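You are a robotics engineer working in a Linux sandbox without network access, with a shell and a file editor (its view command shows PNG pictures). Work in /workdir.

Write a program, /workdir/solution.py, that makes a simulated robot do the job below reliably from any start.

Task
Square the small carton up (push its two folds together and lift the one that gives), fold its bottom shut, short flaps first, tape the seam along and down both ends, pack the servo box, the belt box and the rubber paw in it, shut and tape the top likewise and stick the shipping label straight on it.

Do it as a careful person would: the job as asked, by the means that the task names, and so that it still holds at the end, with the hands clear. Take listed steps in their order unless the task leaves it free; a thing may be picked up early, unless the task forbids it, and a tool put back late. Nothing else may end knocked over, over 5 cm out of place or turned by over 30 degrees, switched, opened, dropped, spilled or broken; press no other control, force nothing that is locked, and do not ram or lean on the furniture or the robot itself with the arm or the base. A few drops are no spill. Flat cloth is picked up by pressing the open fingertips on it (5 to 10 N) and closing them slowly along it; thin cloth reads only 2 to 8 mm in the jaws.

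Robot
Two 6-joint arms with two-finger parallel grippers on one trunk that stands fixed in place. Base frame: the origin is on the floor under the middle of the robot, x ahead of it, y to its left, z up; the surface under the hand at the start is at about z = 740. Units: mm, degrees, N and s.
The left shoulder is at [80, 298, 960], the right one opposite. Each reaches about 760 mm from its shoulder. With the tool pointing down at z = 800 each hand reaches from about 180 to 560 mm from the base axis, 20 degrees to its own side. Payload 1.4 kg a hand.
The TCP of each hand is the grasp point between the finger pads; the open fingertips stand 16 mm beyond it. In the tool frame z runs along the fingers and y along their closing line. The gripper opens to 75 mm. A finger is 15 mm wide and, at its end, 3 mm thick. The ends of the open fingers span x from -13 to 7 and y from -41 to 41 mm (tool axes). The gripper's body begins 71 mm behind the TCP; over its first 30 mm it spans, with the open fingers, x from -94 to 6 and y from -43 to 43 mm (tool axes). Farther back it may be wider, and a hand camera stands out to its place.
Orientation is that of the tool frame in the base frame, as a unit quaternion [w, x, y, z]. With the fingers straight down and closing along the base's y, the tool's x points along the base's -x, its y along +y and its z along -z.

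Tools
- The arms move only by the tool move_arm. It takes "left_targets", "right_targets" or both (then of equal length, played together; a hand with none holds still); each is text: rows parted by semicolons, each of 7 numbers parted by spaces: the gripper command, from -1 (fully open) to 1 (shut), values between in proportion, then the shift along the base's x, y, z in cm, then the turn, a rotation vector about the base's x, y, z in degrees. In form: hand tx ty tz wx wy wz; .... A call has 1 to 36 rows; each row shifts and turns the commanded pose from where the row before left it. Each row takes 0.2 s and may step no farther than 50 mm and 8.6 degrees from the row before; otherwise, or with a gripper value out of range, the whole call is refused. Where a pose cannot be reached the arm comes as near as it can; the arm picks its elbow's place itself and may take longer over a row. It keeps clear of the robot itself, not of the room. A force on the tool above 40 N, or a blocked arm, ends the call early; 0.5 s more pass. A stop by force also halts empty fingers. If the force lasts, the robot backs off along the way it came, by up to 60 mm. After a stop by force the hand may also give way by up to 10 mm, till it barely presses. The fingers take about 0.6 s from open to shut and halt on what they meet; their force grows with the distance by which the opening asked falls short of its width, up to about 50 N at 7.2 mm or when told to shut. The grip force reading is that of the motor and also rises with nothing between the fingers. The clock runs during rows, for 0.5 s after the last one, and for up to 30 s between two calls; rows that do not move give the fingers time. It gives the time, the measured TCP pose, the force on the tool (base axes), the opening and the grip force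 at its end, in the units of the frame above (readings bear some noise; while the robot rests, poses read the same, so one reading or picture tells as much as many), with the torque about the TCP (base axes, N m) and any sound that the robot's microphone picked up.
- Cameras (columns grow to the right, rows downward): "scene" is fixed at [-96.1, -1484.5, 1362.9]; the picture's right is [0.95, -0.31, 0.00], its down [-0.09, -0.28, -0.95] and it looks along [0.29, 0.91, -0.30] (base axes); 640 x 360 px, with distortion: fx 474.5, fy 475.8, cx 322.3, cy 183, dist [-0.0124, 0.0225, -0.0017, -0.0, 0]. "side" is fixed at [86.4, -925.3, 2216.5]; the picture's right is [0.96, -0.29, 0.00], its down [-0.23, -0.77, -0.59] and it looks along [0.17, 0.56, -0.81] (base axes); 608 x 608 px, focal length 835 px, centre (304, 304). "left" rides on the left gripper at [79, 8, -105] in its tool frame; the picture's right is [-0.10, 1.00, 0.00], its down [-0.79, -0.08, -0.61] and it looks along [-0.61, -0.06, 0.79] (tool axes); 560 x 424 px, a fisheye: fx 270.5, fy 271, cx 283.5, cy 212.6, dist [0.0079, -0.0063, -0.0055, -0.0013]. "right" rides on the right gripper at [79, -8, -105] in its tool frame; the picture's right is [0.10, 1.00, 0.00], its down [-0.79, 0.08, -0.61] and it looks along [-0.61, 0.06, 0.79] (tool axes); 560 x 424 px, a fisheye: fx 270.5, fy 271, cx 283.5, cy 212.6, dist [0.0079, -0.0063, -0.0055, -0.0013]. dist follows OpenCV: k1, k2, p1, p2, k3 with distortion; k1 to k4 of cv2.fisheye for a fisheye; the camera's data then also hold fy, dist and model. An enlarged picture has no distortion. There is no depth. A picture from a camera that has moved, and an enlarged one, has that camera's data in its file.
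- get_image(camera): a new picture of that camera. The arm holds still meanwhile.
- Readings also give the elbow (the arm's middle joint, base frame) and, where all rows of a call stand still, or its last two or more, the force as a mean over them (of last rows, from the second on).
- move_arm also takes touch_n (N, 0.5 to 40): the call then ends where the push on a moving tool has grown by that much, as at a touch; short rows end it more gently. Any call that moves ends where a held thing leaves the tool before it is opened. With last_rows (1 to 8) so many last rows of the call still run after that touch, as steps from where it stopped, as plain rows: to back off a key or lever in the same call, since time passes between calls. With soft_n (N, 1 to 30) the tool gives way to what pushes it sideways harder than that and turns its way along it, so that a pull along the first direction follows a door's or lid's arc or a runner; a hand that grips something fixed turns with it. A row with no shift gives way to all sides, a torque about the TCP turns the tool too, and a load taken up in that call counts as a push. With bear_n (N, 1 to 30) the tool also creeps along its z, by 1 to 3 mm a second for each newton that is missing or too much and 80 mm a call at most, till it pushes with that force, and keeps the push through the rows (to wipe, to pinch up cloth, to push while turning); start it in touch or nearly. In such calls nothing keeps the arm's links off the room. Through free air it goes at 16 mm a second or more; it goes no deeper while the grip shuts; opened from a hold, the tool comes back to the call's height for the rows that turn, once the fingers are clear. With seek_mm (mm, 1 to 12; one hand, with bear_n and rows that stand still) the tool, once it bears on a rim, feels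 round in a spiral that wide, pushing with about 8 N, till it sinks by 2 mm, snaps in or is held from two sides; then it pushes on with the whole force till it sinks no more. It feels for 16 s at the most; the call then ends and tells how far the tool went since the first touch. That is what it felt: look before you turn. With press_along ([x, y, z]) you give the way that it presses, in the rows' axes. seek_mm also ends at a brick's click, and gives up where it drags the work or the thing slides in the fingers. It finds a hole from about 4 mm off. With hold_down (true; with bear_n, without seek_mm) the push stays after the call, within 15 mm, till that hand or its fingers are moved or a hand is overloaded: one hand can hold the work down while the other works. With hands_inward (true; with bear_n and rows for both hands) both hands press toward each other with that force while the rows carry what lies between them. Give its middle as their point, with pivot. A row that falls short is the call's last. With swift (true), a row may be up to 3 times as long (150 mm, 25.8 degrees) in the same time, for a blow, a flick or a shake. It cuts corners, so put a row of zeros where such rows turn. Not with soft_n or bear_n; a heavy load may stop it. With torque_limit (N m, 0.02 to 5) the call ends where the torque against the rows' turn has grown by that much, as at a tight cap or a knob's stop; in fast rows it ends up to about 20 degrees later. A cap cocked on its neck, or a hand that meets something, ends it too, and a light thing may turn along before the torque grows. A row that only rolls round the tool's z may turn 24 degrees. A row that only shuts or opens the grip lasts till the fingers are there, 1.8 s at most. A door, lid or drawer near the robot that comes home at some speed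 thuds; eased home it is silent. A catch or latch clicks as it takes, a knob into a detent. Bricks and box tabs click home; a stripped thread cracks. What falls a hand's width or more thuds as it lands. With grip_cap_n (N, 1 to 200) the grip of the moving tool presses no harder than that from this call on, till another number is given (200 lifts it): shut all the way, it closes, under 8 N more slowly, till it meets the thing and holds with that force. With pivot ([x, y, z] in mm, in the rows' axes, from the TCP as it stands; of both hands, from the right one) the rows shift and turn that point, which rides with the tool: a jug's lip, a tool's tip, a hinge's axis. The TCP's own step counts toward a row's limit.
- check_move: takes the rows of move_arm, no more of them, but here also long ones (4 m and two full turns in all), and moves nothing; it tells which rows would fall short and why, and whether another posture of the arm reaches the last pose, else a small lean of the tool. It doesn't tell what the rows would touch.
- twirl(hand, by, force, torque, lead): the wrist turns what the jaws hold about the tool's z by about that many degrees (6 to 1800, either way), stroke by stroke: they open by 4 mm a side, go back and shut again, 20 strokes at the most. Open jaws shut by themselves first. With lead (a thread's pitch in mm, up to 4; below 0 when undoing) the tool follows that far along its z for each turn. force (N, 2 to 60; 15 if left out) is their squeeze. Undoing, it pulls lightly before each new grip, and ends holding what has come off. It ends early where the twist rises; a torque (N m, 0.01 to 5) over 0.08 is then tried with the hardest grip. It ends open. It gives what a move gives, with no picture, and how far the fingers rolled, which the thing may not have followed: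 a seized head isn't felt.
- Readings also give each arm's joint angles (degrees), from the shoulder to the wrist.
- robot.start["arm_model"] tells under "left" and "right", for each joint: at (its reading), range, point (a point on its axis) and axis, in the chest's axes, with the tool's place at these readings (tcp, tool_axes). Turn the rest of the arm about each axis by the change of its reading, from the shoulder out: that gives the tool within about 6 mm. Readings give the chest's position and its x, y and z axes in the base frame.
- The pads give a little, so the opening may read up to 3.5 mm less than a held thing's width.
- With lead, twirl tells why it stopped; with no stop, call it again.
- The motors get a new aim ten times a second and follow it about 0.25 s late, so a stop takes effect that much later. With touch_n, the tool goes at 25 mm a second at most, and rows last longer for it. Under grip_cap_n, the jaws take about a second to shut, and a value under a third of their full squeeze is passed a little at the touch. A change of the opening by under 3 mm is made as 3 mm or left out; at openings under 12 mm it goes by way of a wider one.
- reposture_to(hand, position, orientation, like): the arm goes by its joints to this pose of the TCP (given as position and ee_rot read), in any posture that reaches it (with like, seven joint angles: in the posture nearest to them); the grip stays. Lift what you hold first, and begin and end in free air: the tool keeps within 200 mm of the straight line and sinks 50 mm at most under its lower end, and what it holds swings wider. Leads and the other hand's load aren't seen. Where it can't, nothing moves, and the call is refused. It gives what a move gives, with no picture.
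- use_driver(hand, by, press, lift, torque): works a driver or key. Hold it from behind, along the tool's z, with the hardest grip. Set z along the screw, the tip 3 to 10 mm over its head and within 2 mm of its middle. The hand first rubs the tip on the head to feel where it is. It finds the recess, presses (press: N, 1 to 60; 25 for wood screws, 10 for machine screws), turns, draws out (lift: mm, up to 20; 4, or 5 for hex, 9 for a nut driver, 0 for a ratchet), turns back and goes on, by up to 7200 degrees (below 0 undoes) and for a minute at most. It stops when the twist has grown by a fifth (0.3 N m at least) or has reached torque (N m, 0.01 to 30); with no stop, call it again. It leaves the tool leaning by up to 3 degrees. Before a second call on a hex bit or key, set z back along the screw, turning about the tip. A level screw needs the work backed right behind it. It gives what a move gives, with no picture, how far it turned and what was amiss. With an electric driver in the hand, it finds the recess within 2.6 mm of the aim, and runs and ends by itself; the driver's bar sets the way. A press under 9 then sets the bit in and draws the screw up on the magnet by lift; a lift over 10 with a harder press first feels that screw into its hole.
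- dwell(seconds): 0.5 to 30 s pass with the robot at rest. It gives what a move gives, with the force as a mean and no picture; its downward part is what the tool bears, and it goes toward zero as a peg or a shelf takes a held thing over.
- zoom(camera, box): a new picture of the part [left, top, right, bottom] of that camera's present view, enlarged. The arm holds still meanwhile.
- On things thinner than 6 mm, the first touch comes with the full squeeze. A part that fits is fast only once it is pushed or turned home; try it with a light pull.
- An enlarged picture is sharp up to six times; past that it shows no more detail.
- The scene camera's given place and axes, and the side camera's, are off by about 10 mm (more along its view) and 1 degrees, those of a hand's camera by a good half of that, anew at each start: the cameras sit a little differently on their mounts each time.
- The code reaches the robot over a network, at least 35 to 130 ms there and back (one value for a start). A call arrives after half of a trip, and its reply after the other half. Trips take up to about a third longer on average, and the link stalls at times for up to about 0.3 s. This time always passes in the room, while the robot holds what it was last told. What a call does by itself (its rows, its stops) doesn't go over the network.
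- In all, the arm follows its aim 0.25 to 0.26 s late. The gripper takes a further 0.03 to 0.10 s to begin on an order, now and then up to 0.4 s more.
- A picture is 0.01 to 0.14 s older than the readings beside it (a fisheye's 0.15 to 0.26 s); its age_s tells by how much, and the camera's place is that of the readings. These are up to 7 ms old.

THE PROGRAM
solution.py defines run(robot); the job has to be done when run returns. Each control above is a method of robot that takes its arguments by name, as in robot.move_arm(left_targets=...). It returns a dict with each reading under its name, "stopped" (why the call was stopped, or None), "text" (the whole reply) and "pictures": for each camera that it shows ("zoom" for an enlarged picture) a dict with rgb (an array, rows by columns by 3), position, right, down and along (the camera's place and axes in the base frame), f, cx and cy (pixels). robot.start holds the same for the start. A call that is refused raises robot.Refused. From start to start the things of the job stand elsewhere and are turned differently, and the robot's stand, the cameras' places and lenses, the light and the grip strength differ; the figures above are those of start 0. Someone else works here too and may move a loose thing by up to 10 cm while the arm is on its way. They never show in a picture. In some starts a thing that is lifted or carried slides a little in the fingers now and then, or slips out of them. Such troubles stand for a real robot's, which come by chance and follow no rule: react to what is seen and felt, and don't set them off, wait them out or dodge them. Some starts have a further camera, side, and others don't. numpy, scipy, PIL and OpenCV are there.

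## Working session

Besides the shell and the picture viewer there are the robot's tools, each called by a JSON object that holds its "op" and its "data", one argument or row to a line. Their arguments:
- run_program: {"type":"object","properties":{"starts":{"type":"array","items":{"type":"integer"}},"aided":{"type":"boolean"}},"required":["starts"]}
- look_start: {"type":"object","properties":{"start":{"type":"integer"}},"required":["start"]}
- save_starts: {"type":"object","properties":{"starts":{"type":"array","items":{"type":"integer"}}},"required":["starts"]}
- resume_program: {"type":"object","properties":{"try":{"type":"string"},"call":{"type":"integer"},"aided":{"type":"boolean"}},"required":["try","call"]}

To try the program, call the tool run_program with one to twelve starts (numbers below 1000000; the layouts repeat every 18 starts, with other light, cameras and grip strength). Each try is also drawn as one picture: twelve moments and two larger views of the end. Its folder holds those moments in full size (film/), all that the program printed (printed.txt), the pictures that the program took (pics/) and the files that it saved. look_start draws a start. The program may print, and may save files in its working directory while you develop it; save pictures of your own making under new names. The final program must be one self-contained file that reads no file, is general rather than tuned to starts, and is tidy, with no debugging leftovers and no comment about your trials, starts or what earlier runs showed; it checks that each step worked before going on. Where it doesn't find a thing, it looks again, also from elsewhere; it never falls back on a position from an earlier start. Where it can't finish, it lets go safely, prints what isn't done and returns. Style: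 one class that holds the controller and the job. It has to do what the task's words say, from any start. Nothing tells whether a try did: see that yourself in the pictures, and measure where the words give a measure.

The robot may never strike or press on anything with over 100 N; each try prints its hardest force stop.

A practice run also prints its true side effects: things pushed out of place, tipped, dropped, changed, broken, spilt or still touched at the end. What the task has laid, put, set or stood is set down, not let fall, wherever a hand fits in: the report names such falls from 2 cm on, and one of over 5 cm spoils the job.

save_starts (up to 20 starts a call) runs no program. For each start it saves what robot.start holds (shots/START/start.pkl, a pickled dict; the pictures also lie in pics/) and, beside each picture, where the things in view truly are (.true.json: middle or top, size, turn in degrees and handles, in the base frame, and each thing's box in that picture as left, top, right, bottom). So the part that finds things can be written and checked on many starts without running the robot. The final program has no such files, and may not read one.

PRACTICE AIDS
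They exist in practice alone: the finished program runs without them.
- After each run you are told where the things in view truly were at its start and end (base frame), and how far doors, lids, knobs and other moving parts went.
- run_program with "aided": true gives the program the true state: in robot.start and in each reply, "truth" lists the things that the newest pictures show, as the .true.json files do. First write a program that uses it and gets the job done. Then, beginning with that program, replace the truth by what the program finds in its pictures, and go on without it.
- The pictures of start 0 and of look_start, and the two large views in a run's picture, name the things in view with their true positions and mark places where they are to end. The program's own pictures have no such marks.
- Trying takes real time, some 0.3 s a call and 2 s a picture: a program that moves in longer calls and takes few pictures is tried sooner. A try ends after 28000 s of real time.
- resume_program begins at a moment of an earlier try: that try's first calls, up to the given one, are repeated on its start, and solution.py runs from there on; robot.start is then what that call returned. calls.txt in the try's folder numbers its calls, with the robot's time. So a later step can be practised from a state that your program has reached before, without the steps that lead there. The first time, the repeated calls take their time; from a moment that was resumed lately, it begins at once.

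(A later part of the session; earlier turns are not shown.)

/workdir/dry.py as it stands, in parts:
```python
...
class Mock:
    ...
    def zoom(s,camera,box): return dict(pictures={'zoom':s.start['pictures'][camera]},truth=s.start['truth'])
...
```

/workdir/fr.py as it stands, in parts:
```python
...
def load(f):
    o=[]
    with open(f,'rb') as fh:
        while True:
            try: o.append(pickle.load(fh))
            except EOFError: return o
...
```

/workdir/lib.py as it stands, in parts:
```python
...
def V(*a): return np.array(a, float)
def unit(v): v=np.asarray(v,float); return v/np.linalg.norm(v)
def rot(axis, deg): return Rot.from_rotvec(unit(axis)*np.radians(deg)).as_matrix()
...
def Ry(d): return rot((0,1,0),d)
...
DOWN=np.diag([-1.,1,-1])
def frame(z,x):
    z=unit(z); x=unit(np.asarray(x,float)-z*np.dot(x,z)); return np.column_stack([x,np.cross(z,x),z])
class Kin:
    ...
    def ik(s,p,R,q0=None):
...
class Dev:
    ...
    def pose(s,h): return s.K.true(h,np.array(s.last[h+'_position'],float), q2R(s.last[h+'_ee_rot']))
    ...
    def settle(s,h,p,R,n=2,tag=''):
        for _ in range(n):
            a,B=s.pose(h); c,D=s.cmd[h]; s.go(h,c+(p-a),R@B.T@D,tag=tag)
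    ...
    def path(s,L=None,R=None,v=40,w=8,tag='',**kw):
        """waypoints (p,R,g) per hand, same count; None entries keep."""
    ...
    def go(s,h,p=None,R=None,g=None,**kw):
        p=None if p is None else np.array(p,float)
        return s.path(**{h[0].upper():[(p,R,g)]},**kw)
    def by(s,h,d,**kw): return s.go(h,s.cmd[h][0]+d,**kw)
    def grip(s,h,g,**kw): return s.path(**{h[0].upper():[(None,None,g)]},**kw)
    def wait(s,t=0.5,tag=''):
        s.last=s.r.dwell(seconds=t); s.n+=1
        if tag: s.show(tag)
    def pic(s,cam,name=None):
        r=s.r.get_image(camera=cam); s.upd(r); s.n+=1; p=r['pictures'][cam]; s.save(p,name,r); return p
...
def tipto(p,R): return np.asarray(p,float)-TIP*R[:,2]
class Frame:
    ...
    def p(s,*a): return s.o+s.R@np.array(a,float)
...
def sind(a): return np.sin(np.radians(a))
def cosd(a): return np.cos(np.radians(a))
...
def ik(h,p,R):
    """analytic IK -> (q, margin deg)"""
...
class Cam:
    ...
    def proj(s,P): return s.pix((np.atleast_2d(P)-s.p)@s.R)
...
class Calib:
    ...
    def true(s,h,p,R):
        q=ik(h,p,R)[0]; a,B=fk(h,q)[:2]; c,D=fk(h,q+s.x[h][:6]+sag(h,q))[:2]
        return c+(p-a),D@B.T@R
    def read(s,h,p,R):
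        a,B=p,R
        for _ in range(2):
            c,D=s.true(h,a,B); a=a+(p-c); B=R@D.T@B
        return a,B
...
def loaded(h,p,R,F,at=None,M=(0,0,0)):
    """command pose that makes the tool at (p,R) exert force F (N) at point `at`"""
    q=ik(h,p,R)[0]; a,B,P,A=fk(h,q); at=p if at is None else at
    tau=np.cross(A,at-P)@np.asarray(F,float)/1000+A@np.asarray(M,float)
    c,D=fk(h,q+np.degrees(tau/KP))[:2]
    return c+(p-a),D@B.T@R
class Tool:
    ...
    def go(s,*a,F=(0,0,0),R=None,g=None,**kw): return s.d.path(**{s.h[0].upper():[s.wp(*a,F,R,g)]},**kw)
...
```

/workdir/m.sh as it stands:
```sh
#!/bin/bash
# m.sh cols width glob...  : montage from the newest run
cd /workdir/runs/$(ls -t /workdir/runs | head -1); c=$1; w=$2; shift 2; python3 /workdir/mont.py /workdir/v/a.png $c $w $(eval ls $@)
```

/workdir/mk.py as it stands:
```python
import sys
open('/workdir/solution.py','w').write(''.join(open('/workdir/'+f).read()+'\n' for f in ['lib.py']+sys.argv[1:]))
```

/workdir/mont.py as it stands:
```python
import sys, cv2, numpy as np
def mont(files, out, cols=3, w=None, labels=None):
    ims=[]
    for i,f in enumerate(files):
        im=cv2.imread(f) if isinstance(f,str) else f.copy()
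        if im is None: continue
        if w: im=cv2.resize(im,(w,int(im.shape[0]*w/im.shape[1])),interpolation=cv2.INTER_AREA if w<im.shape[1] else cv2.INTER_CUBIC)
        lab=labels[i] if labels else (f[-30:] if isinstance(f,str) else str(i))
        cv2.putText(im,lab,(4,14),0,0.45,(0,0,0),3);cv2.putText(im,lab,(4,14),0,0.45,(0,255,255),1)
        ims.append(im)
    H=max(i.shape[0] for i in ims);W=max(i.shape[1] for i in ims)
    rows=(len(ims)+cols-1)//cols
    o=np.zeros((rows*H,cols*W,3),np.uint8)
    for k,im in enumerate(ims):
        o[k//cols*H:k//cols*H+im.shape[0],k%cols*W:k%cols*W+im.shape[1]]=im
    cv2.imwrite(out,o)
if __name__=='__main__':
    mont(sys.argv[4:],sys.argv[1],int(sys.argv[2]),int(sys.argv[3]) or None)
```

View /workdir/v/a.png

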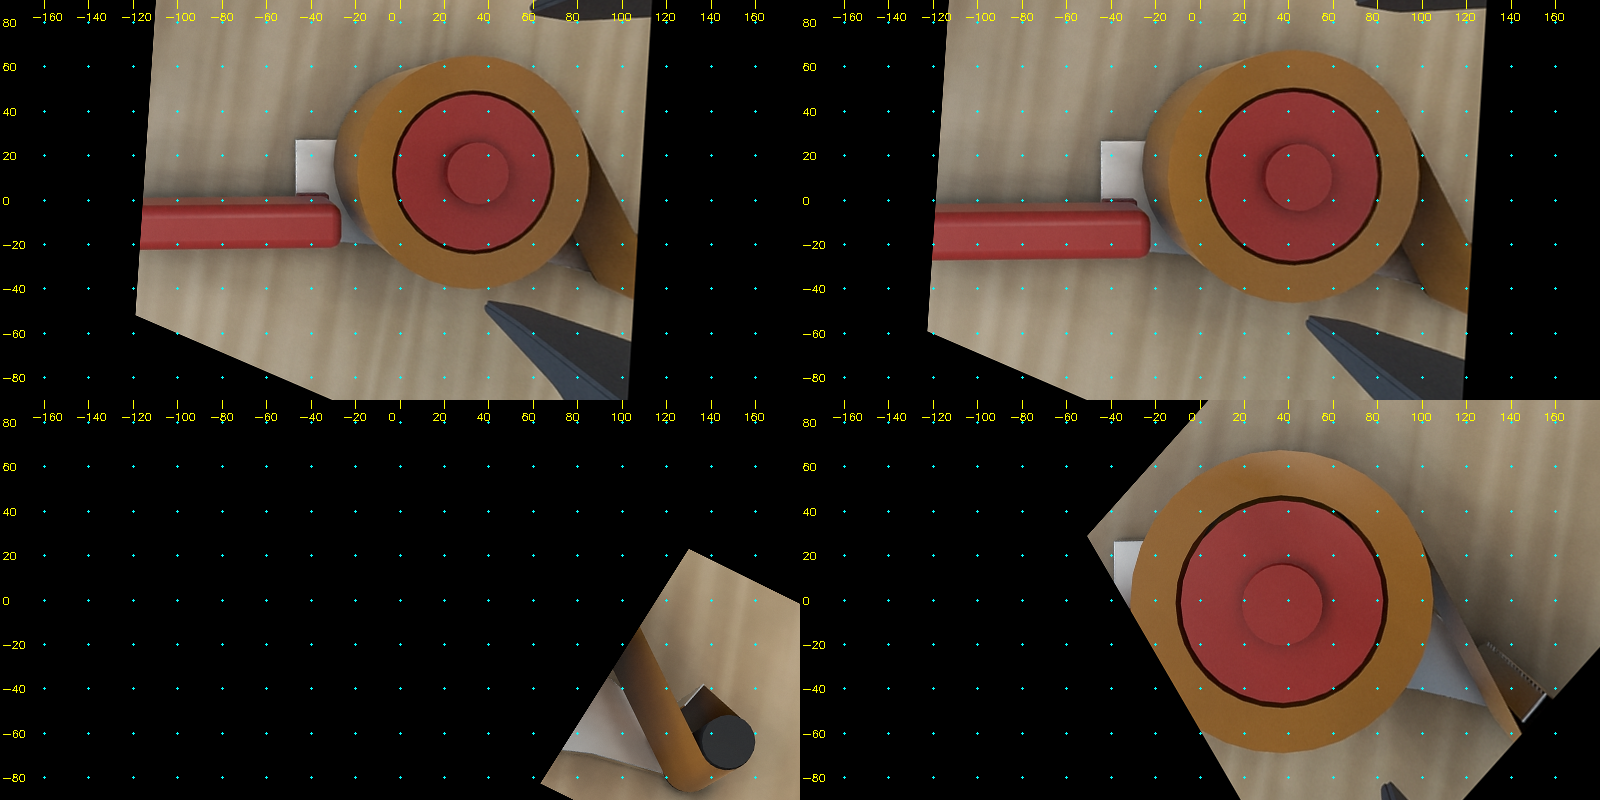

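```bash
cd /workdir; cat > e.py <<'E'
def run(robot):
    d=Dev(robot); S=Cam(robot.start['pictures']['scene']); T=Cam(robot.start['pictures']['side'])
    G=Frame((400,-502,740),8); seen=set(d.truth)
    def look(n,at,w=60,cam='scene'):
        u=(S if cam=='scene' else T).proj(at)[0]; k=0.56 if cam=='scene' else 1; d.zoom(cam,[u[0]-w,u[1]-w*k,u[0]+w,u[1]+w*k],n)
        g=d.truth.get('red tape gun',{}); print(n,g.get('centre'),g.get('yaw'),g.get('tilt'),g.get('handles'),'roller',roller(),'F',np.array(d.last['right_wrist_force']),'M',d.last['right_moment'],d.last['right_width'],'call',d.n)
        for k,t in d.truth.items():
            if k not in seen and 'flap' not in k and 'wall' not in k: seen.add(k); print('   new',t)
    RO=V(142,-50,29); GP=V(-70,-15,20); Rg=frame(V(sind(30),0,-cosd(30)),V(-1,0,0))
    def roller(): p,R=d.pose('right'); return p+R@Rg.T@(RO-GP)
    d.go('right',G.p(-20,0,170),G.R@frame(V(0.3,0,-1),V(-1,0,0))); d.pic('right','g0')
    d.go('right',G.p(160,-20,110),G.R@frame(V(0.25,0,-1),V(-1,0,0))); d.pic('right','g1'); d.zoom('right',[180,20,380,220],'g2')
    look('g3',G.p(0,0,30),100,'side')
    d.path(R=[(G.p(*GP+V(-20,0,110)),G.R@Rg,-0.6),(G.p(*GP+V(-20,0,45)),None)]); d.go('right',G.p(*GP),v=10); d.settle('right',G.p(*GP),G.R@Rg,1)
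    d.grip('right',1,tag='grip'); look('a0',G.p(0,0,50)); d.by('right',V(0,0,110),v=15,tag='lift'); d.wait(1); look('a1',G.p(0,0,130))
    t=unit(V(-0.5,0.87,0)); up=V(0,0,1)
    def W(P,lean,F=(0,0,0)):
        Q=rot(np.cross(up,t),lean)@np.column_stack([-up,-t,np.cross(up,t)]); p=np.array(P)+Q@(GP-RO)
        return (*loaded('right',p,Q@Rg,F,np.array(P,float)),1)
    A=V(470,-280,764)
    d.path(R=[(V(380,-420,1000),None),W(A+V(0,0,70),0)],tag='up'); look('a2',A+V(0,0,130),110)
    d.path(L=[(V(400,10,830),DOWN,1),(V(400,10,760),)]); d.go('left',*loaded('left',V(400,10,764),DOWN,(0,0,-8)))
    d.path(R=[W(A+V(0,0,20),0)],v=10); look('a3',A+V(0,0,20),40)
    d.path(R=[W(A,0,(0,0,-5))],v=5); look('a4',A+V(0,0,20),40)
    d.path(R=[W(A+t*40,0,(0,0,-5))],v=5); look('a5',A+V(0,0,20),40)
    d.path(R=[W(A+t*110,0,(0,0,-5))],v=5); look('a6',A+t*50+V(0,0,20),40)
    d.path(R=[W(A+t*130+V(0,0,30),0)],v=5); look('a7',A+t*70+V(0,0,20),40)
E
python3 mk.py e.py; python3 dry.py
```

```text
DRY FAIL RuntimeError('unreachable  right row 4/5 p=[ 561.2 -499.5  850. ] q=[-21.6  75.1  13.8  78.8  83.1 -28.8] m=-35.7')
   325 d.go('right',G.p(160,-20,110),G.R@frame(V(0.25,0,-1),V(-1,0,0))); d.pic('right','g1'); d.zoom('right',[180,20,380,220],'g2')
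   115 return s.path(**{h[0].upper():[(p,R,g)]},**kw)
   90 if m<-0.5: raise RuntimeError(f'unreachable {tag} {h} row {j}/{N} p={p} q={q} m={m:.1f}')
```

```bash
cd /workdir; sed -i "s/G.p(160,-20,110),G.R@frame(V(0.25,0,-1)/G.p(185,-20,120),G.R@frame(V(0.75,-0.2,-1)/; s/\[180,20,380,220\]/[120,20,400,300]/" e.py; python3 mk.py e.py; python3 dry.py
```

```text
DRY FAIL RuntimeError('unreachable up right row 23/26 p=[ 484.3 -316.7 1041.6] q=[-21.6   1.5 119.2  18.   45.8 128.8] m=-10.8')
   334 d.path(R=[(V(380,-420,1000),None),W(A+V(0,0,70),0)],tag='up'); look('a2',A+V(0,0,130),110)
   90 if m<-0.5: raise RuntimeError(f'unreachable {tag} {h} row {j}/{N} p={p} q={q} m={m:.1f}')
```

```bash
cd /workdir; cat > t.py <<'E'
exec(open('lib.py').read())
import glob
for S in range(18):
    T={}
    for f in glob.glob(f'shots/{S}/pics/*.true.json'):
        for t in json.load(open(f))['things']: T[t['name']]=t
    g=T.get('red tape gun'); c=T.get('small carton'); b=T.get('carton leaflet'); o=T.get('order board'); f=T.get('label feeder')
    z=lambda t: (t['centre'][:2],t['yaw']) if t else None
    print(S,'gun',z(g),'carton',z(c),'leaflet',z(b),'board',z(o),'feeder',z(f))
RO=V(142,-50,29); GP=V(-70,-15,20); up=V(0,0,1)
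for tilt in (0,30):
  Rg=frame(V(sind(tilt),0,-cosd(tilt)),V(-1,0,0))
  for az in (120,150,180,210):
    t=V(cosd(az),sind(az),0); o=[]
    for lean_ in (-60,-30,0,30,60):
        Q=rot(np.cross(up,t),lean_)@np.column_stack([-up,-t,np.cross(up,t)]); o.append(round(ik('right',V(470,-190,764)+Q@(GP-RO),Q@Rg)[1]))
    print(tilt,az,o)
E
python3 t.py
```

```text
0 gun None carton ([419.0, -71.0], -84.0) leaflet None board ([335.0, 271.0], 111.0) feeder ([567.0, 205.0], -98.0)
1 gun None carton ([496.0, -90.0], -97.0) leaflet None board ([373.0, 183.0], 77.0) feeder ([582.0, 227.0], -91.0)
2 gun None carton ([511.0, -93.0], -179.0) leaflet None board None feeder None
3 gun None carton ([519.0, -22.0], -100.0) leaflet None board ([445.0, 210.0], 171.0) feeder ([628.0, 256.0], -90.0)
4 gun None carton ([509.0, 44.0], -93.0) leaflet None board ([396.0, 305.0], 91.0) feeder ([611.0, 303.0], -91.0)
5 gun None carton None leaflet None board ([378.0, 265.0], -90.0) feeder None
6 gun None carton ([481.0, -59.0], -98.0) leaflet None board ([383.0, 272.0], 66.0) feeder ([603.0, 176.0], -95.0)
7 gun None carton ([489.0, -31.0], -83.0) leaflet None board ([431.0, 261.0], -94.0) feeder None
8 gun None carton None leaflet None board ([438.0, 334.0], 75.0) feeder ([668.0, 325.0], -92.0)
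9 gun None carton ([492.0, 29.0], -93.0) leaflet None board ([443.0, 334.0], -9.0) feeder ([660.0, 328.0], -93.0)
10 gun None carton ([418.0, -88.0], -109.0) leaflet None board ([329.0, 161.0], -176.0) feeder None
11 gun None carton None leaflet None board ([372.0, 187.0], 95.0) feeder None
12 gun None carton None leaflet None board ([459.0, 270.0], -95.0) feeder ([671.0, 189.0], -92.0)
13 gun None carton ([450.0, -66.0], -80.0) leaflet None board ([381.0, 245.0], 75.0) feeder ([582.0, 226.0], -64.0)
14 gun None carton ([509.0, -70.0], -68.0) leaflet None board ([420.0, 221.0], -86.0) feeder ([593.0, 205.0], -92.0)
15 gun None carton ([447.0, -85.0], -97.0) leaflet None board ([416.0, 243.0], -89.0) feeder None
16 gun None carton ([433.0, 27.0], -89.0) leaflet None board ([343.0, 358.0], 4.0) feeder ([533.0, 310.0], -87.0)
17 gun None carton ([496.0, 32.0], -106.0) leaflet None board ([413.0, 367.0], 84.0) feeder None
0 120 [-7, -32, -62, -32, -26]
0 150 [-2, -32, -62, -32, -35]
0 180 [-626, -353, -61, -36, -16]
0 210 [-910, -639, -311, -60, -38]
30 120 [-55, -56, -46, -34, -14]
30 150 [-311, -9, -13, -9, -13]
30 180 [-889, -377, 12, 25, 13]
30 210 [-1201, -732, -220, -12, -4]
```

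```bash
cd /workdir; sed -i "s/t=unit(V(-0.5,0.87,0))/t=V(-1,0,0)/; s/A=V(470,-280,764)/A=V(480,-190,764)/; s/,0)\],tag='up'/,10)],tag='up'/; s/V(400,10,/V(420,-20,/g" e.py; sed -i "s/Q=rot(np.cross(up,t),lean)/Q=rot(np.cross(up,t),lean+10)/" e.py; python3 mk.py e.py; python3 dry.py
```

```text
dry ok, t=33
```

{"op": "run_program", "data": {
  "starts": [0],
  "aided": true
}}

```text
start 0: the program crashed; ended at 6 s after 6 calls; force stops 0; side effects: none; picture: runs/022_start0/film.png
truly, at the start (base frame, mm): small carton middle [419.0, -71.0, 742.0], turned -84.0 degrees; servo box middle [389.0, 236.0, 764.0], turned 114.0 degrees; small carton inside top [377.0, -75.0, 818.0], turned -84.0 degrees; belt box middle [294.0, 255.0, 761.0], turned 109.0 degrees; rubber paw middle [350.0, 333.0, 764.0], turned -69.0 degrees; shipping label middle [541.0, 209.0, 815.0], turned -98.0 degrees; order board middle [335.0, 271.0, 744.0], turned 111.0 degrees; small carton left bottom flap middle [334.0, -45.0, 748.0], turned to 0.0 degrees (shut 90.0, open 0.0); small carton front bottom flap middle [333.0, -80.0, 742.0], turned to 0.0 degrees (shut 90.0, open 0.0); small carton left wall middle [416.0, -36.0, 748.0], turned to 2.0 degrees (shut 90.0, open 0.0); small carton back bottom flap middle [348.0, -229.0, 751.0], turned to 0.0 degrees (shut 90.0, open 0.0); label feeder middle [567.0, 205.0, 777.0], turned -98.0 degrees; small carton right bottom flap middle [356.0, -264.0, 744.0], turned to -0.0 degrees (shut 90.0, open 0.0); small carton back wall middle [434.0, -221.0, 751.0], turned to 178.0 degrees (shut 90.0, open 0.0); small carton left top flap middle [498.0, -28.0, 748.0], turned to 0.0 degrees (shut 90.0, open 0.0); small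 carton front top flap middle [505.0, -63.0, 742.0], turned to 0.0 degrees (shut 90.0, open 0.0)
truly, at the end (base frame, mm): small carton middle [419.0, -71.0, 742.0], turned -84.0 degrees; servo box middle [389.0, 236.0, 764.0], turned 114.0 degrees; small carton inside top [377.0, -75.0, 818.0], turned -84.0 degrees; belt box middle [294.0, 255.0, 761.0], turned 109.0 degrees; rubber paw middle [350.0, 333.0, 764.0], turned -69.0 degrees; shipping label middle [541.0, 209.0, 815.0], turned -98.0 degrees; red tape gun middle [402.0, -502.0, 769.0], turned 8.0 degrees; order board middle [335.0, 271.0, 744.0], turned 111.0 degrees; label feeder middle [567.0, 205.0, 777.0], turned -98.0 degrees; small carton right top flap middle [520.0, -247.0, 744.0], turned to -0.0 degrees (shut 90.0, open 0.0); small carton right wall middle [438.0, -256.0, 744.0], turned to 2.0 degrees (shut 90.0, open 0.0); small carton back top flap middle [520.0, -212.0, 751.0], turned to 0.0 degrees (shut 90.0, open 0.0); teal t-shirt middle [589.0, 429.0, 772.0], its own corners (two of the hem, then the upper outer ends) [[504.0, 415.0, 742.0], [581.0, 433.0, 741.0], [637.0, 331.0, 741.0], [532.0, 503.0, 741.0]], the middle of its top edge [679.0, 402.0, 742.0], 20% lying open; small carton back wall middle [434.0, -221.0, 751.0], turned to 178.0 degrees (shut 90.0, open 0.0); small carton right bottom flap middle [356.0, -264.0, 744.0], turned to -0.0 degrees (shut 90.0, open 0.0); folded t-shirt middle [582.0, -448.0, 515.0], turned -89.0 degrees
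truly, parts that move: small carton left bottom flap turns from 90 (shut) to 0 (open) degrees: 0 at the start, 0 to 0 on the way, 0 at the end; small carton front bottom flap turns from 90 (shut) to 0 (open) degrees: 0 at the start, 0 to 0 on the way, 0 at the end; small carton left wall turns from 90 (shut) to 0 (open) degrees: 2 at the start, 2 to 2 on the way, 2 at the end; small carton back bottom flap turns from 90 (shut) to 0 (open) degrees: 0 at the start, 0 to 0 on the way, 0 at the end; small carton right bottom flap turns from 90 (shut) to 0 (open) degrees: -0 at the start, -0 to -0 on the way, -0 at the end; small carton back wall turns from 90 (shut) to 0 (open) degrees: 178 at the start, 178 to 178 on the way, 178 at the end; small carton left top flap turns from 90 (shut) to 0 (open) degrees: 0 at the start, 0 to 0 on the way, 0 at the end; small carton front top flap turns from 90 (shut) to 0 (open) degrees: 0 at the start, 0 to 0 on the way, 0 at the end
Traceback (most recent call last):
  File "solution.py", line 326, in run
    look('g3',G.p(0,0,30),100,'side')
    ~~~~^^^^^^^^^^^^^^^^^^^^^^^^^^^^^
  File "solution.py", line 318, in look
    u=(S if cam=='scene' else T).proj(at)[0]; k=0.56 if cam=='scene' else 1; d.zoom(cam,[u[0]-w,u[1]-w*k,u[0]+w,u[1]+w*k],n)
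                                                                             ~~~~~~^^^^^^^^^^^^^^^^^^^^^^^^^^^^^^^^^^^^^^^^^
  File "solution.py", line 128, in zoom
    r=s.r.zoom(camera=cam,box=[int(b) for b in box]); s.upd(r); s.n+=1; p=r['pictures']['zoom']; s.save(p,name,r); return p
Refused: 663 is not a number from 0 to 608
```

```bash
cd /workdir; ./m.sh 4 400 'a?.png'
```

```text
ls: cannot access 'a?.png': No such file or directory
Traceback (most recent call last):
  File "/workdir/mont.py", line 18, in <module>
    mont(sys.argv[4:],sys.argv[1],int(sys.argv[2]),int(sys.argv[3]) or None)
    ~~~~^^^^^^^^^^^^^^^^^^^^^^^^^^^^^^^^^^^^^^^^^^^^^^^^^^^^^^^^^^^^^^^^^^^^
  File "/workdir/mont.py", line 11, in mont
    H=max(i.shape[0] for i in ims);W=max(i.shape[1] for i in ims)
ValueError: max() iterable argument is empty
```

View /workdir/v/a.png

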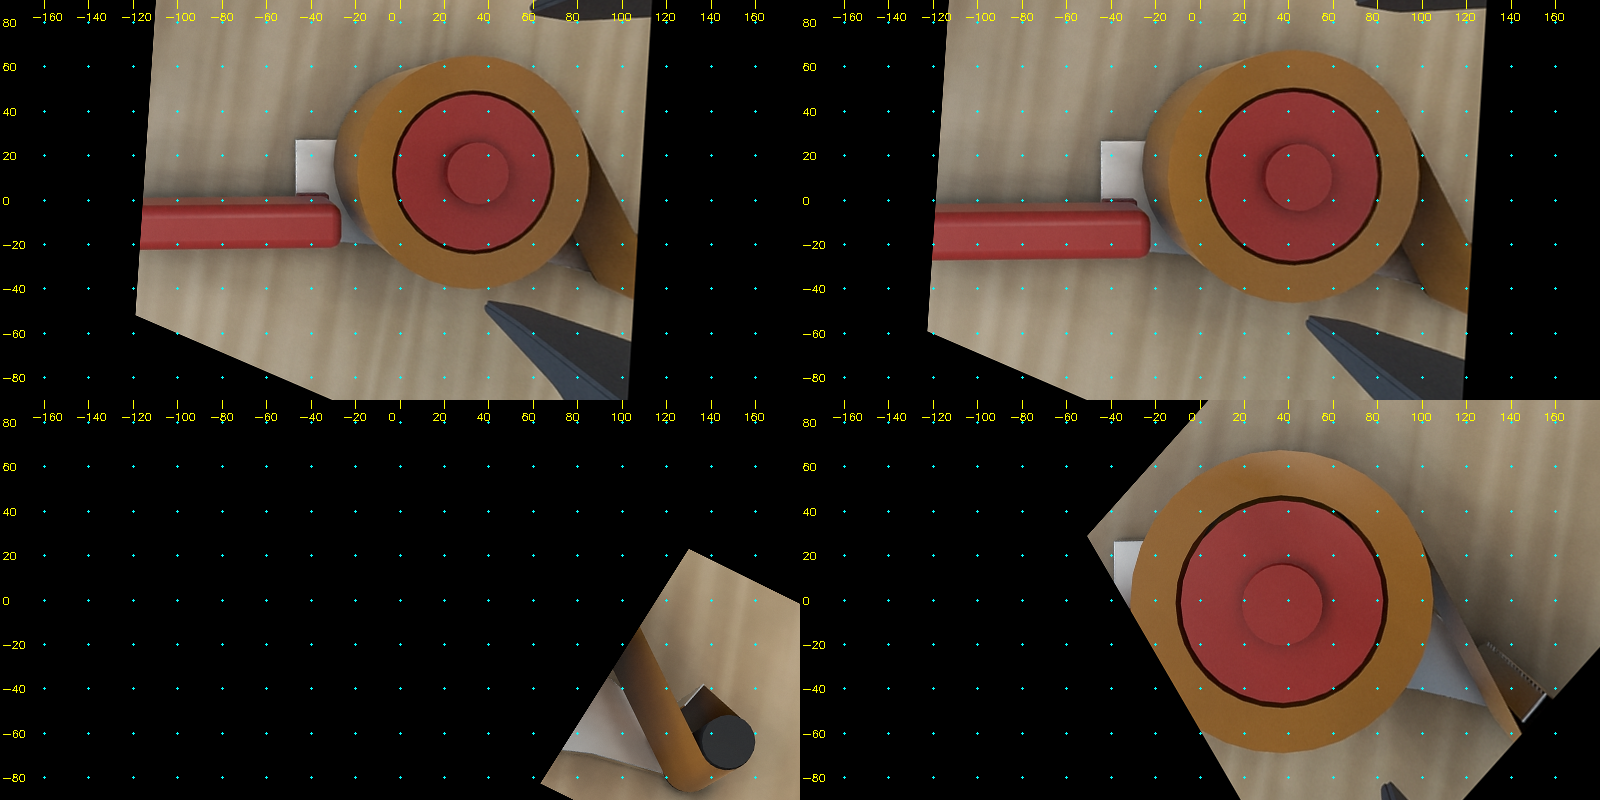

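```bash
cd /workdir; python3 - <<'E'
s=open('lib.py').read()
s=s.replace("""        r=s.r.zoom(camera=cam,box=[int(b) for b in box]);""","""        W,H={'scene':(640,360),'side':(608,608)}.get(cam,(560,424)); b=np.array(box,float)
        b[[0,2]]+=max(0,-b[0])-max(0,b[2]-W); b[[1,3]]+=max(0,-b[1])-max(0,b[3]-H); box=np.clip(b,0,[W,H,W,H])
        r=s.r.zoom(camera=cam,box=[int(b) for b in box]);""")
open('lib.py','w').write(s)
E
python3 mk.py e.py; python3 dry.py
```

```text
dry ok, t=33
```

{"op": "run_program", "data": {
  "starts": [0],
  "aided": true
}}

```text
start 0: the program ran to its end; ended at 39 s after 28 calls; force stops 0; side effects: parcel left is still touched; parcel gun is still touched; picture: runs/023_start0/film.png
truly, at the start (base frame, mm): small carton middle [419.0, -71.0, 742.0], turned -84.0 degrees; servo box middle [389.0, 236.0, 764.0], turned 114.0 degrees; small carton inside top [377.0, -75.0, 818.0], turned -84.0 degrees; belt box middle [294.0, 255.0, 761.0], turned 109.0 degrees; rubber paw middle [350.0, 333.0, 764.0], turned -69.0 degrees; shipping label middle [541.0, 209.0, 815.0], turned -98.0 degrees; order board middle [335.0, 271.0, 744.0], turned 111.0 degrees; small carton left bottom flap middle [334.0, -45.0, 748.0], turned to 0.0 degrees (shut 90.0, open 0.0); small carton front bottom flap middle [333.0, -80.0, 742.0], turned to 0.0 degrees (shut 90.0, open 0.0); small carton left wall middle [416.0, -36.0, 748.0], turned to 2.0 degrees (shut 90.0, open 0.0); small carton back bottom flap middle [348.0, -229.0, 751.0], turned to 0.0 degrees (shut 90.0, open 0.0); label feeder middle [567.0, 205.0, 777.0], turned -98.0 degrees; small carton right bottom flap middle [356.0, -264.0, 744.0], turned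 to -0.0 degrees (shut 90.0, open 0.0); small carton back wall middle [434.0, -221.0, 751.0], turned to 178.0 degrees (shut 90.0, open 0.0); small carton left top flap middle [498.0, -28.0, 748.0], turned to 0.0 degrees (shut 90.0, open 0.0); small carton front top flap middle [505.0, -63.0, 742.0], turned to 0.0 degrees (shut 90.0, open 0.0)
truly, at the end (base frame, mm): small carton middle [419.0, -71.0, 742.0], turned -84.0 degrees; servo box middle [389.0, 236.0, 764.0], turned 114.0 degrees; small carton inside top [377.0, -75.0, 818.0], turned -84.0 degrees; belt box middle [294.0, 255.0, 761.0], turned 109.0 degrees; rubber paw middle [350.0, 333.0, 764.0], turned -69.0 degrees; shipping label middle [541.0, 209.0, 815.0], turned -98.0 degrees; small carton left wall middle [416.0, -36.0, 748.0], turned to 2.0 degrees (shut 90.0, open 0.0); small carton left top flap middle [498.0, -28.0, 748.0], turned to 0.0 degrees (shut 90.0, open 0.0); small carton front top flap middle [505.0, -63.0, 742.0], turned to 0.1 degrees (shut 90.0, open 0.0); small carton left bottom flap middle [334.0, -44.0, 748.0], turned to 0.0 degrees (shut 90.0, open 0.0); red tape gun middle [371.0, -193.0, 924.0], turned -9.0 degrees; small carton front bottom flap middle [333.0, -80.0, 742.0], turned to 0.1 degrees (shut 90.0, open 0.0); small carton back wall middle [434.0, -221.0, 751.0], turned to 178.0 degrees (shut 90.0, open 0.0); small carton back top flap middle [520.0, -212.0, 751.0], turned to 0.0 degrees (shut 90.0, open 0.0); small carton back bottom flap middle [348.0, -229.0, 751.0], turned to 0.5 degrees (shut 90.0, open 0.0); small carton right wall middle [438.0, -256.0, 744.0], turned to 2.0 degrees (shut 90.0, open 0.0)
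truly, parts that move: small carton left bottom flap turns from 90 (shut) to 0 (open) degrees: 0 at the start, 0 to 0 on the way, 0 at the end; small carton front bottom flap turns from 90 (shut) to 0 (open) degrees: 0 at the start, 0 to 0.1 on the way, 0.1 at the end; small carton left wall turns from 90 (shut) to 0 (open) degrees: 2 at the start, 2 to 2 on the way, 2 at the end; small carton back bottom flap turns from 90 (shut) to 0 (open) degrees: 0 at the start, 0 to 0.5 on the way, 0.5 at the end; small carton right bottom flap turns from 90 (shut) to 0 (open) degrees: -0 at the start, -0 to -0 on the way, -0 at the end; small carton back wall turns from 90 (shut) to 0 (open) degrees: 178 at the start, 178 to 178 on the way, 178 at the end; small carton left top flap turns from 90 (shut) to 0 (open) degrees: 0 at the start, 0 to 0 on the way, 0 at the end; small carton front top flap turns from 90 (shut) to 0 (open) degrees: 0 at the start, 0 to 0.1 on the way, 0.1 at the end
g3 [402.0, -502.0, 769.0] 8.0 0 [[312.0, -533.0, 769.0]] roller [ 793.1 -495.8  900.4] F [-2.5  1.1  1.2] M [0.04, 0.04, 0.01] 75.1 call 6
   new {'name': 'red tape gun', 'centre': [402.0, -502.0, 769.0], 'size': [307.0, 125.0, 58.0], 'yaw': 8.0, 'tilt': 0, 'foot_top_z': [740.0, 798.0], 'handles': [[312.0, -533.0, 769.0]]}
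   new {'name': 'teal t-shirt', 'centre': [589.0, 429.0, 772.0], 'corners': [[485.0, 431.0, 751.0], [639.0, 315.0, 752.0], [699.0, 410.0, 746.0], [516.0, 526.0, 744.0]], 'top_z': 848.0, 'own_corners': [[504.0, 415.0, 742.0], [581.0, 433.0, 741.0], [637.0, 331.0, 741.0], [532.0, 503.0, 741.0]], 'lies_open': 0.2, 'neck': [679.0, 402.0, 742.0]}
   new {'name': 'folded t-shirt', 'centre': [582.0, -448.0, 515.0], 'size': [189.0, 229.0, 21.0], 'yaw': -89.0, 'tilt': 0, 'foot_top_z': [505.0, 526.0]}
grip t=11.8 | r p[ 332.  -526.6  759.6] e[-1.1 -0.5  3.3] er[ 0.  -0.2 -0.1] F[-1.2 -0.3  1.5] w21.8
a0 [402.0, -500.0, 769.0] 7.0 0 [[312.0, -529.0, 769.0]] roller [ 546.8 -531.8  768.4] F [-1.2 -0.3  1.5] M [0.1, 0.16, 0.02] 21.8 call 11
   new {'name': 'show tray', 'centre': [548.0, -445.0, 492.0], 'size': [235.0, 350.0, 24.0], 'yaw': -90.0, 'tilt': 0, 'foot_top_z': [480.0, 504.0]}
lift t=14.2 | r p[ 316.3 -518.1  848.2] e[-16.8   8.  -18. ] er[ 2.   4.4 -0.7] F[-0.2 -1.1 -5.7] w21.8
a1 [387.0, -493.0, 851.0] 7.0 5 [[296.0, -521.0, 858.0]] roller [ 531.2 -525.9  839.5] F [-0.2 -0.2 -6.4] M [-0.12, 0.34, -0.02] 21.8 call 14
up t=20.8 | r p[ 439.9 -185.8 1019.9] e[ -0.5  -4.8 -25.3] er[-3.7  4.4 -0.7] F[ 4.4 -2.4 -3.5] w21.8
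a2 [477.0, -201.0, 956.0] -10.0 87 [[435.0, -197.0, 1041.0]] roller [ 463.  -209.   807.3] F [ 4.4 -2.4 -3.5] M [-0.04, 0.24, 0.0] 21.8 call 16
a3 [501.0, -198.0, 914.0] -15.0 88 [[471.0, -195.0, 1004.0]] roller [ 464.6 -204.5  767.2] F [-3.9  0.9 -4.2] M [0.07, 0.11, 0.04] 21.8 call 20
a4 [504.0, -194.0, 912.0] 0.0 90 [[473.0, -194.0, 1002.0]] roller [ 469.3 -195.5  762.3] F [ 0.9 -1.2  7.1] M [-0.44, 0.27, -0.02] 21.8 call 22
a5 [477.0, -189.0, 914.0] 4.0 91 [[439.0, -190.0, 1001.0]] roller [ 453.3 -191.6  762.5] F [1.6 0.6 5.9] M [-0.2, -0.2, 0.02] 21.8 call 24
a6 [406.0, -188.0, 914.0] 5.0 91 [[368.0, -190.0, 1001.0]] roller [ 382.  -190.8  763.8] F [ 3.2 -1.2  5. ] M [-0.14, -0.17, 0.04] 21.8 call 26
a7 [371.0, -193.0, 924.0] -9.0 89 [[341.0, -191.0, 1014.0]] roller [ 334.2 -199.6  779.4] F [-2.6  1.5 -6. ] M [0.1, 0.13, -0.04] 21.8 call 28
```

```bash
cd /workdir; ./m.sh 4 400 'a?.png'
```

```text
(no output)
```

View /workdir/v/a.png

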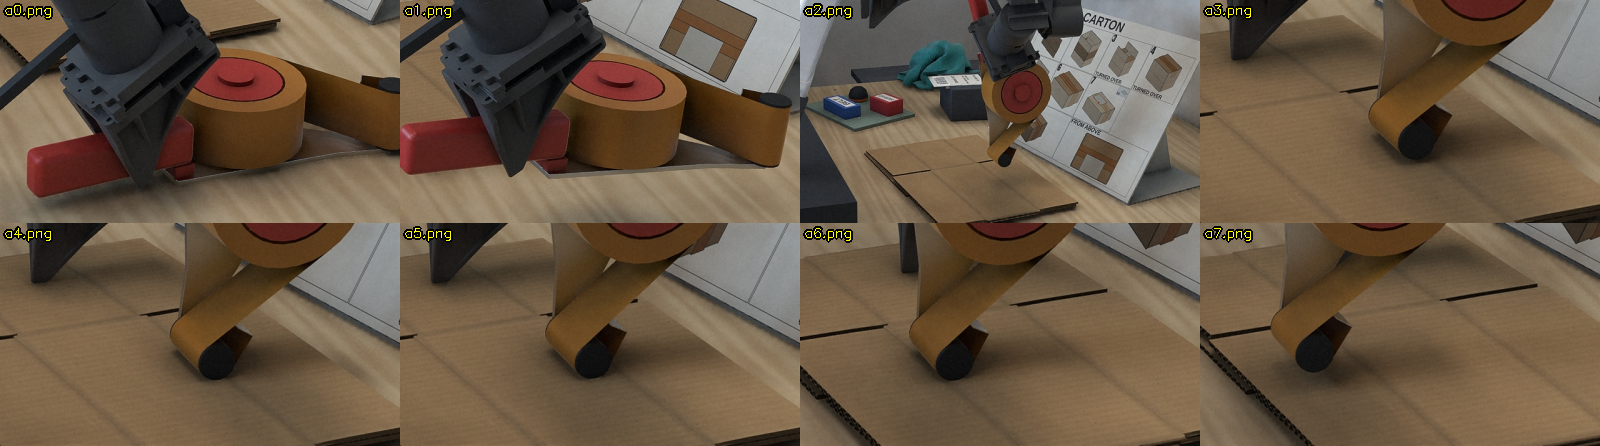

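```bash
cd /workdir; cp e.py e_gun.py
cat > t.py <<'E'
exec(open('lib.py').read())
def TF(h,g,psi,s):
    sg=1 if h=='right' else -1
    z=V(0,sg*cosd(g),-sind(g)); x=s*V(0,sg*sind(g),cosd(g)); return Ry(-psi)@frame(z,x)
for X,Y,Z,W in ((400,-50,880,113),(400,-50,880,78),(430,0,900,113)):
  print(X,Y,Z,W, 'psi',list(range(-120,181,30)))
  for g in (10,20,30,45):
    for s in (1,-1):
        o=[]
        for psi in range(-120,181,30):
            m=[]
            for h,sg in(('right',1),('left',-1)):
                R=TF(h,g,psi,s); m.append(ik(h,tipto(V(X,Y-sg*W,Z),R),R)[1])
            o.append(max(-99,round(min(m))))
        print('  ',g,s,o)
E
python3 t.py
```

```text
400 -50 880 113 psi [-120, -90, -60, -30, 0, 30, 60, 90, 120, 150, 180]
   10 1 [-93, -25, -31, -24, -12, 1, 3, -3, -82, -83, -68]
   10 -1 [-72, -47, -27, -5, -3, -13, -16, -22, -94, -76, -70]
   20 1 [-68, -32, -12, 3, 4, 10, 11, -10, -61, -88, -79]
   20 -1 [-95, -61, -29, 2, 18, 16, 14, -30, -73, -90, -85]
   30 1 [-69, -40, -17, 10, 9, 13, 19, -17, -61, -85, -84]
   30 -1 [-99, -99, -34, 3, 28, 28, 14, -39, -73, -86, -92]
   45 1 [-81, -57, -25, 7, 10, 12, 18, -29, -67, -85, -89]
   45 -1 [-99, -99, -99, 0, 37, 34, 9, -49, -77, -84, -86]
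400 -50 880 78 psi [-120, -90, -60, -30, 0, 30, 60, 90, 120, 150, 180]
   10 1 [-49, -25, -42, -50, -27, -8, 6, -4, -45, -75, -85]
   10 -1 [-66, -45, -17, 8, 8, 8, 6, -23, -59, -79, -93]
   20 1 [-84, -34, -11, -15, -8, 2, 15, -10, -48, -75, -89]
   20 -1 [-99, -79, -22, 15, 18, 20, 13, -30, -62, -78, -88]
   30 1 [-77, -42, -13, -1, 0, 6, 16, -17, -54, -77, -90]
   30 -1 [-99, -99, -30, 12, 29, 32, 14, -38, -67, -78, -85]
   45 1 [-88, -62, -23, 6, 3, 6, 15, -29, -64, -81, -91]
   45 -1 [-99, -99, -99, 5, 44, 35, 10, -45, -72, -79, -81]
430 0 900 113 psi [-120, -90, -60, -30, 0, 30, 60, 90, 120, 150, 180]
   10 1 [-58, -33, -5, 8, 8, 8, 8, 5, -28, -56, -99]
   10 -1 [-82, -58, -20, 7, 8, 10, 11, -11, -43, -62, -76]
   20 1 [-63, -40, -12, 18, 18, 18, 18, -1, -35, -62, -83]
   20 -1 [-99, -99, -32, 12, 19, 21, 24, -17, -50, -66, -77]
   30 1 [-71, -49, -20, 14, 26, 26, 27, -7, -43, -66, -83]
   30 -1 [-99, -99, -87, 6, 29, 34, 22, -23, -56, -69, -76]
   45 1 [-99, -99, -34, 5, 22, 22, 24, -16, -53, -72, -83]
   45 -1 [-99, -99, -99, -5, 41, 44, 19, -28, -61, -71, -73]
```

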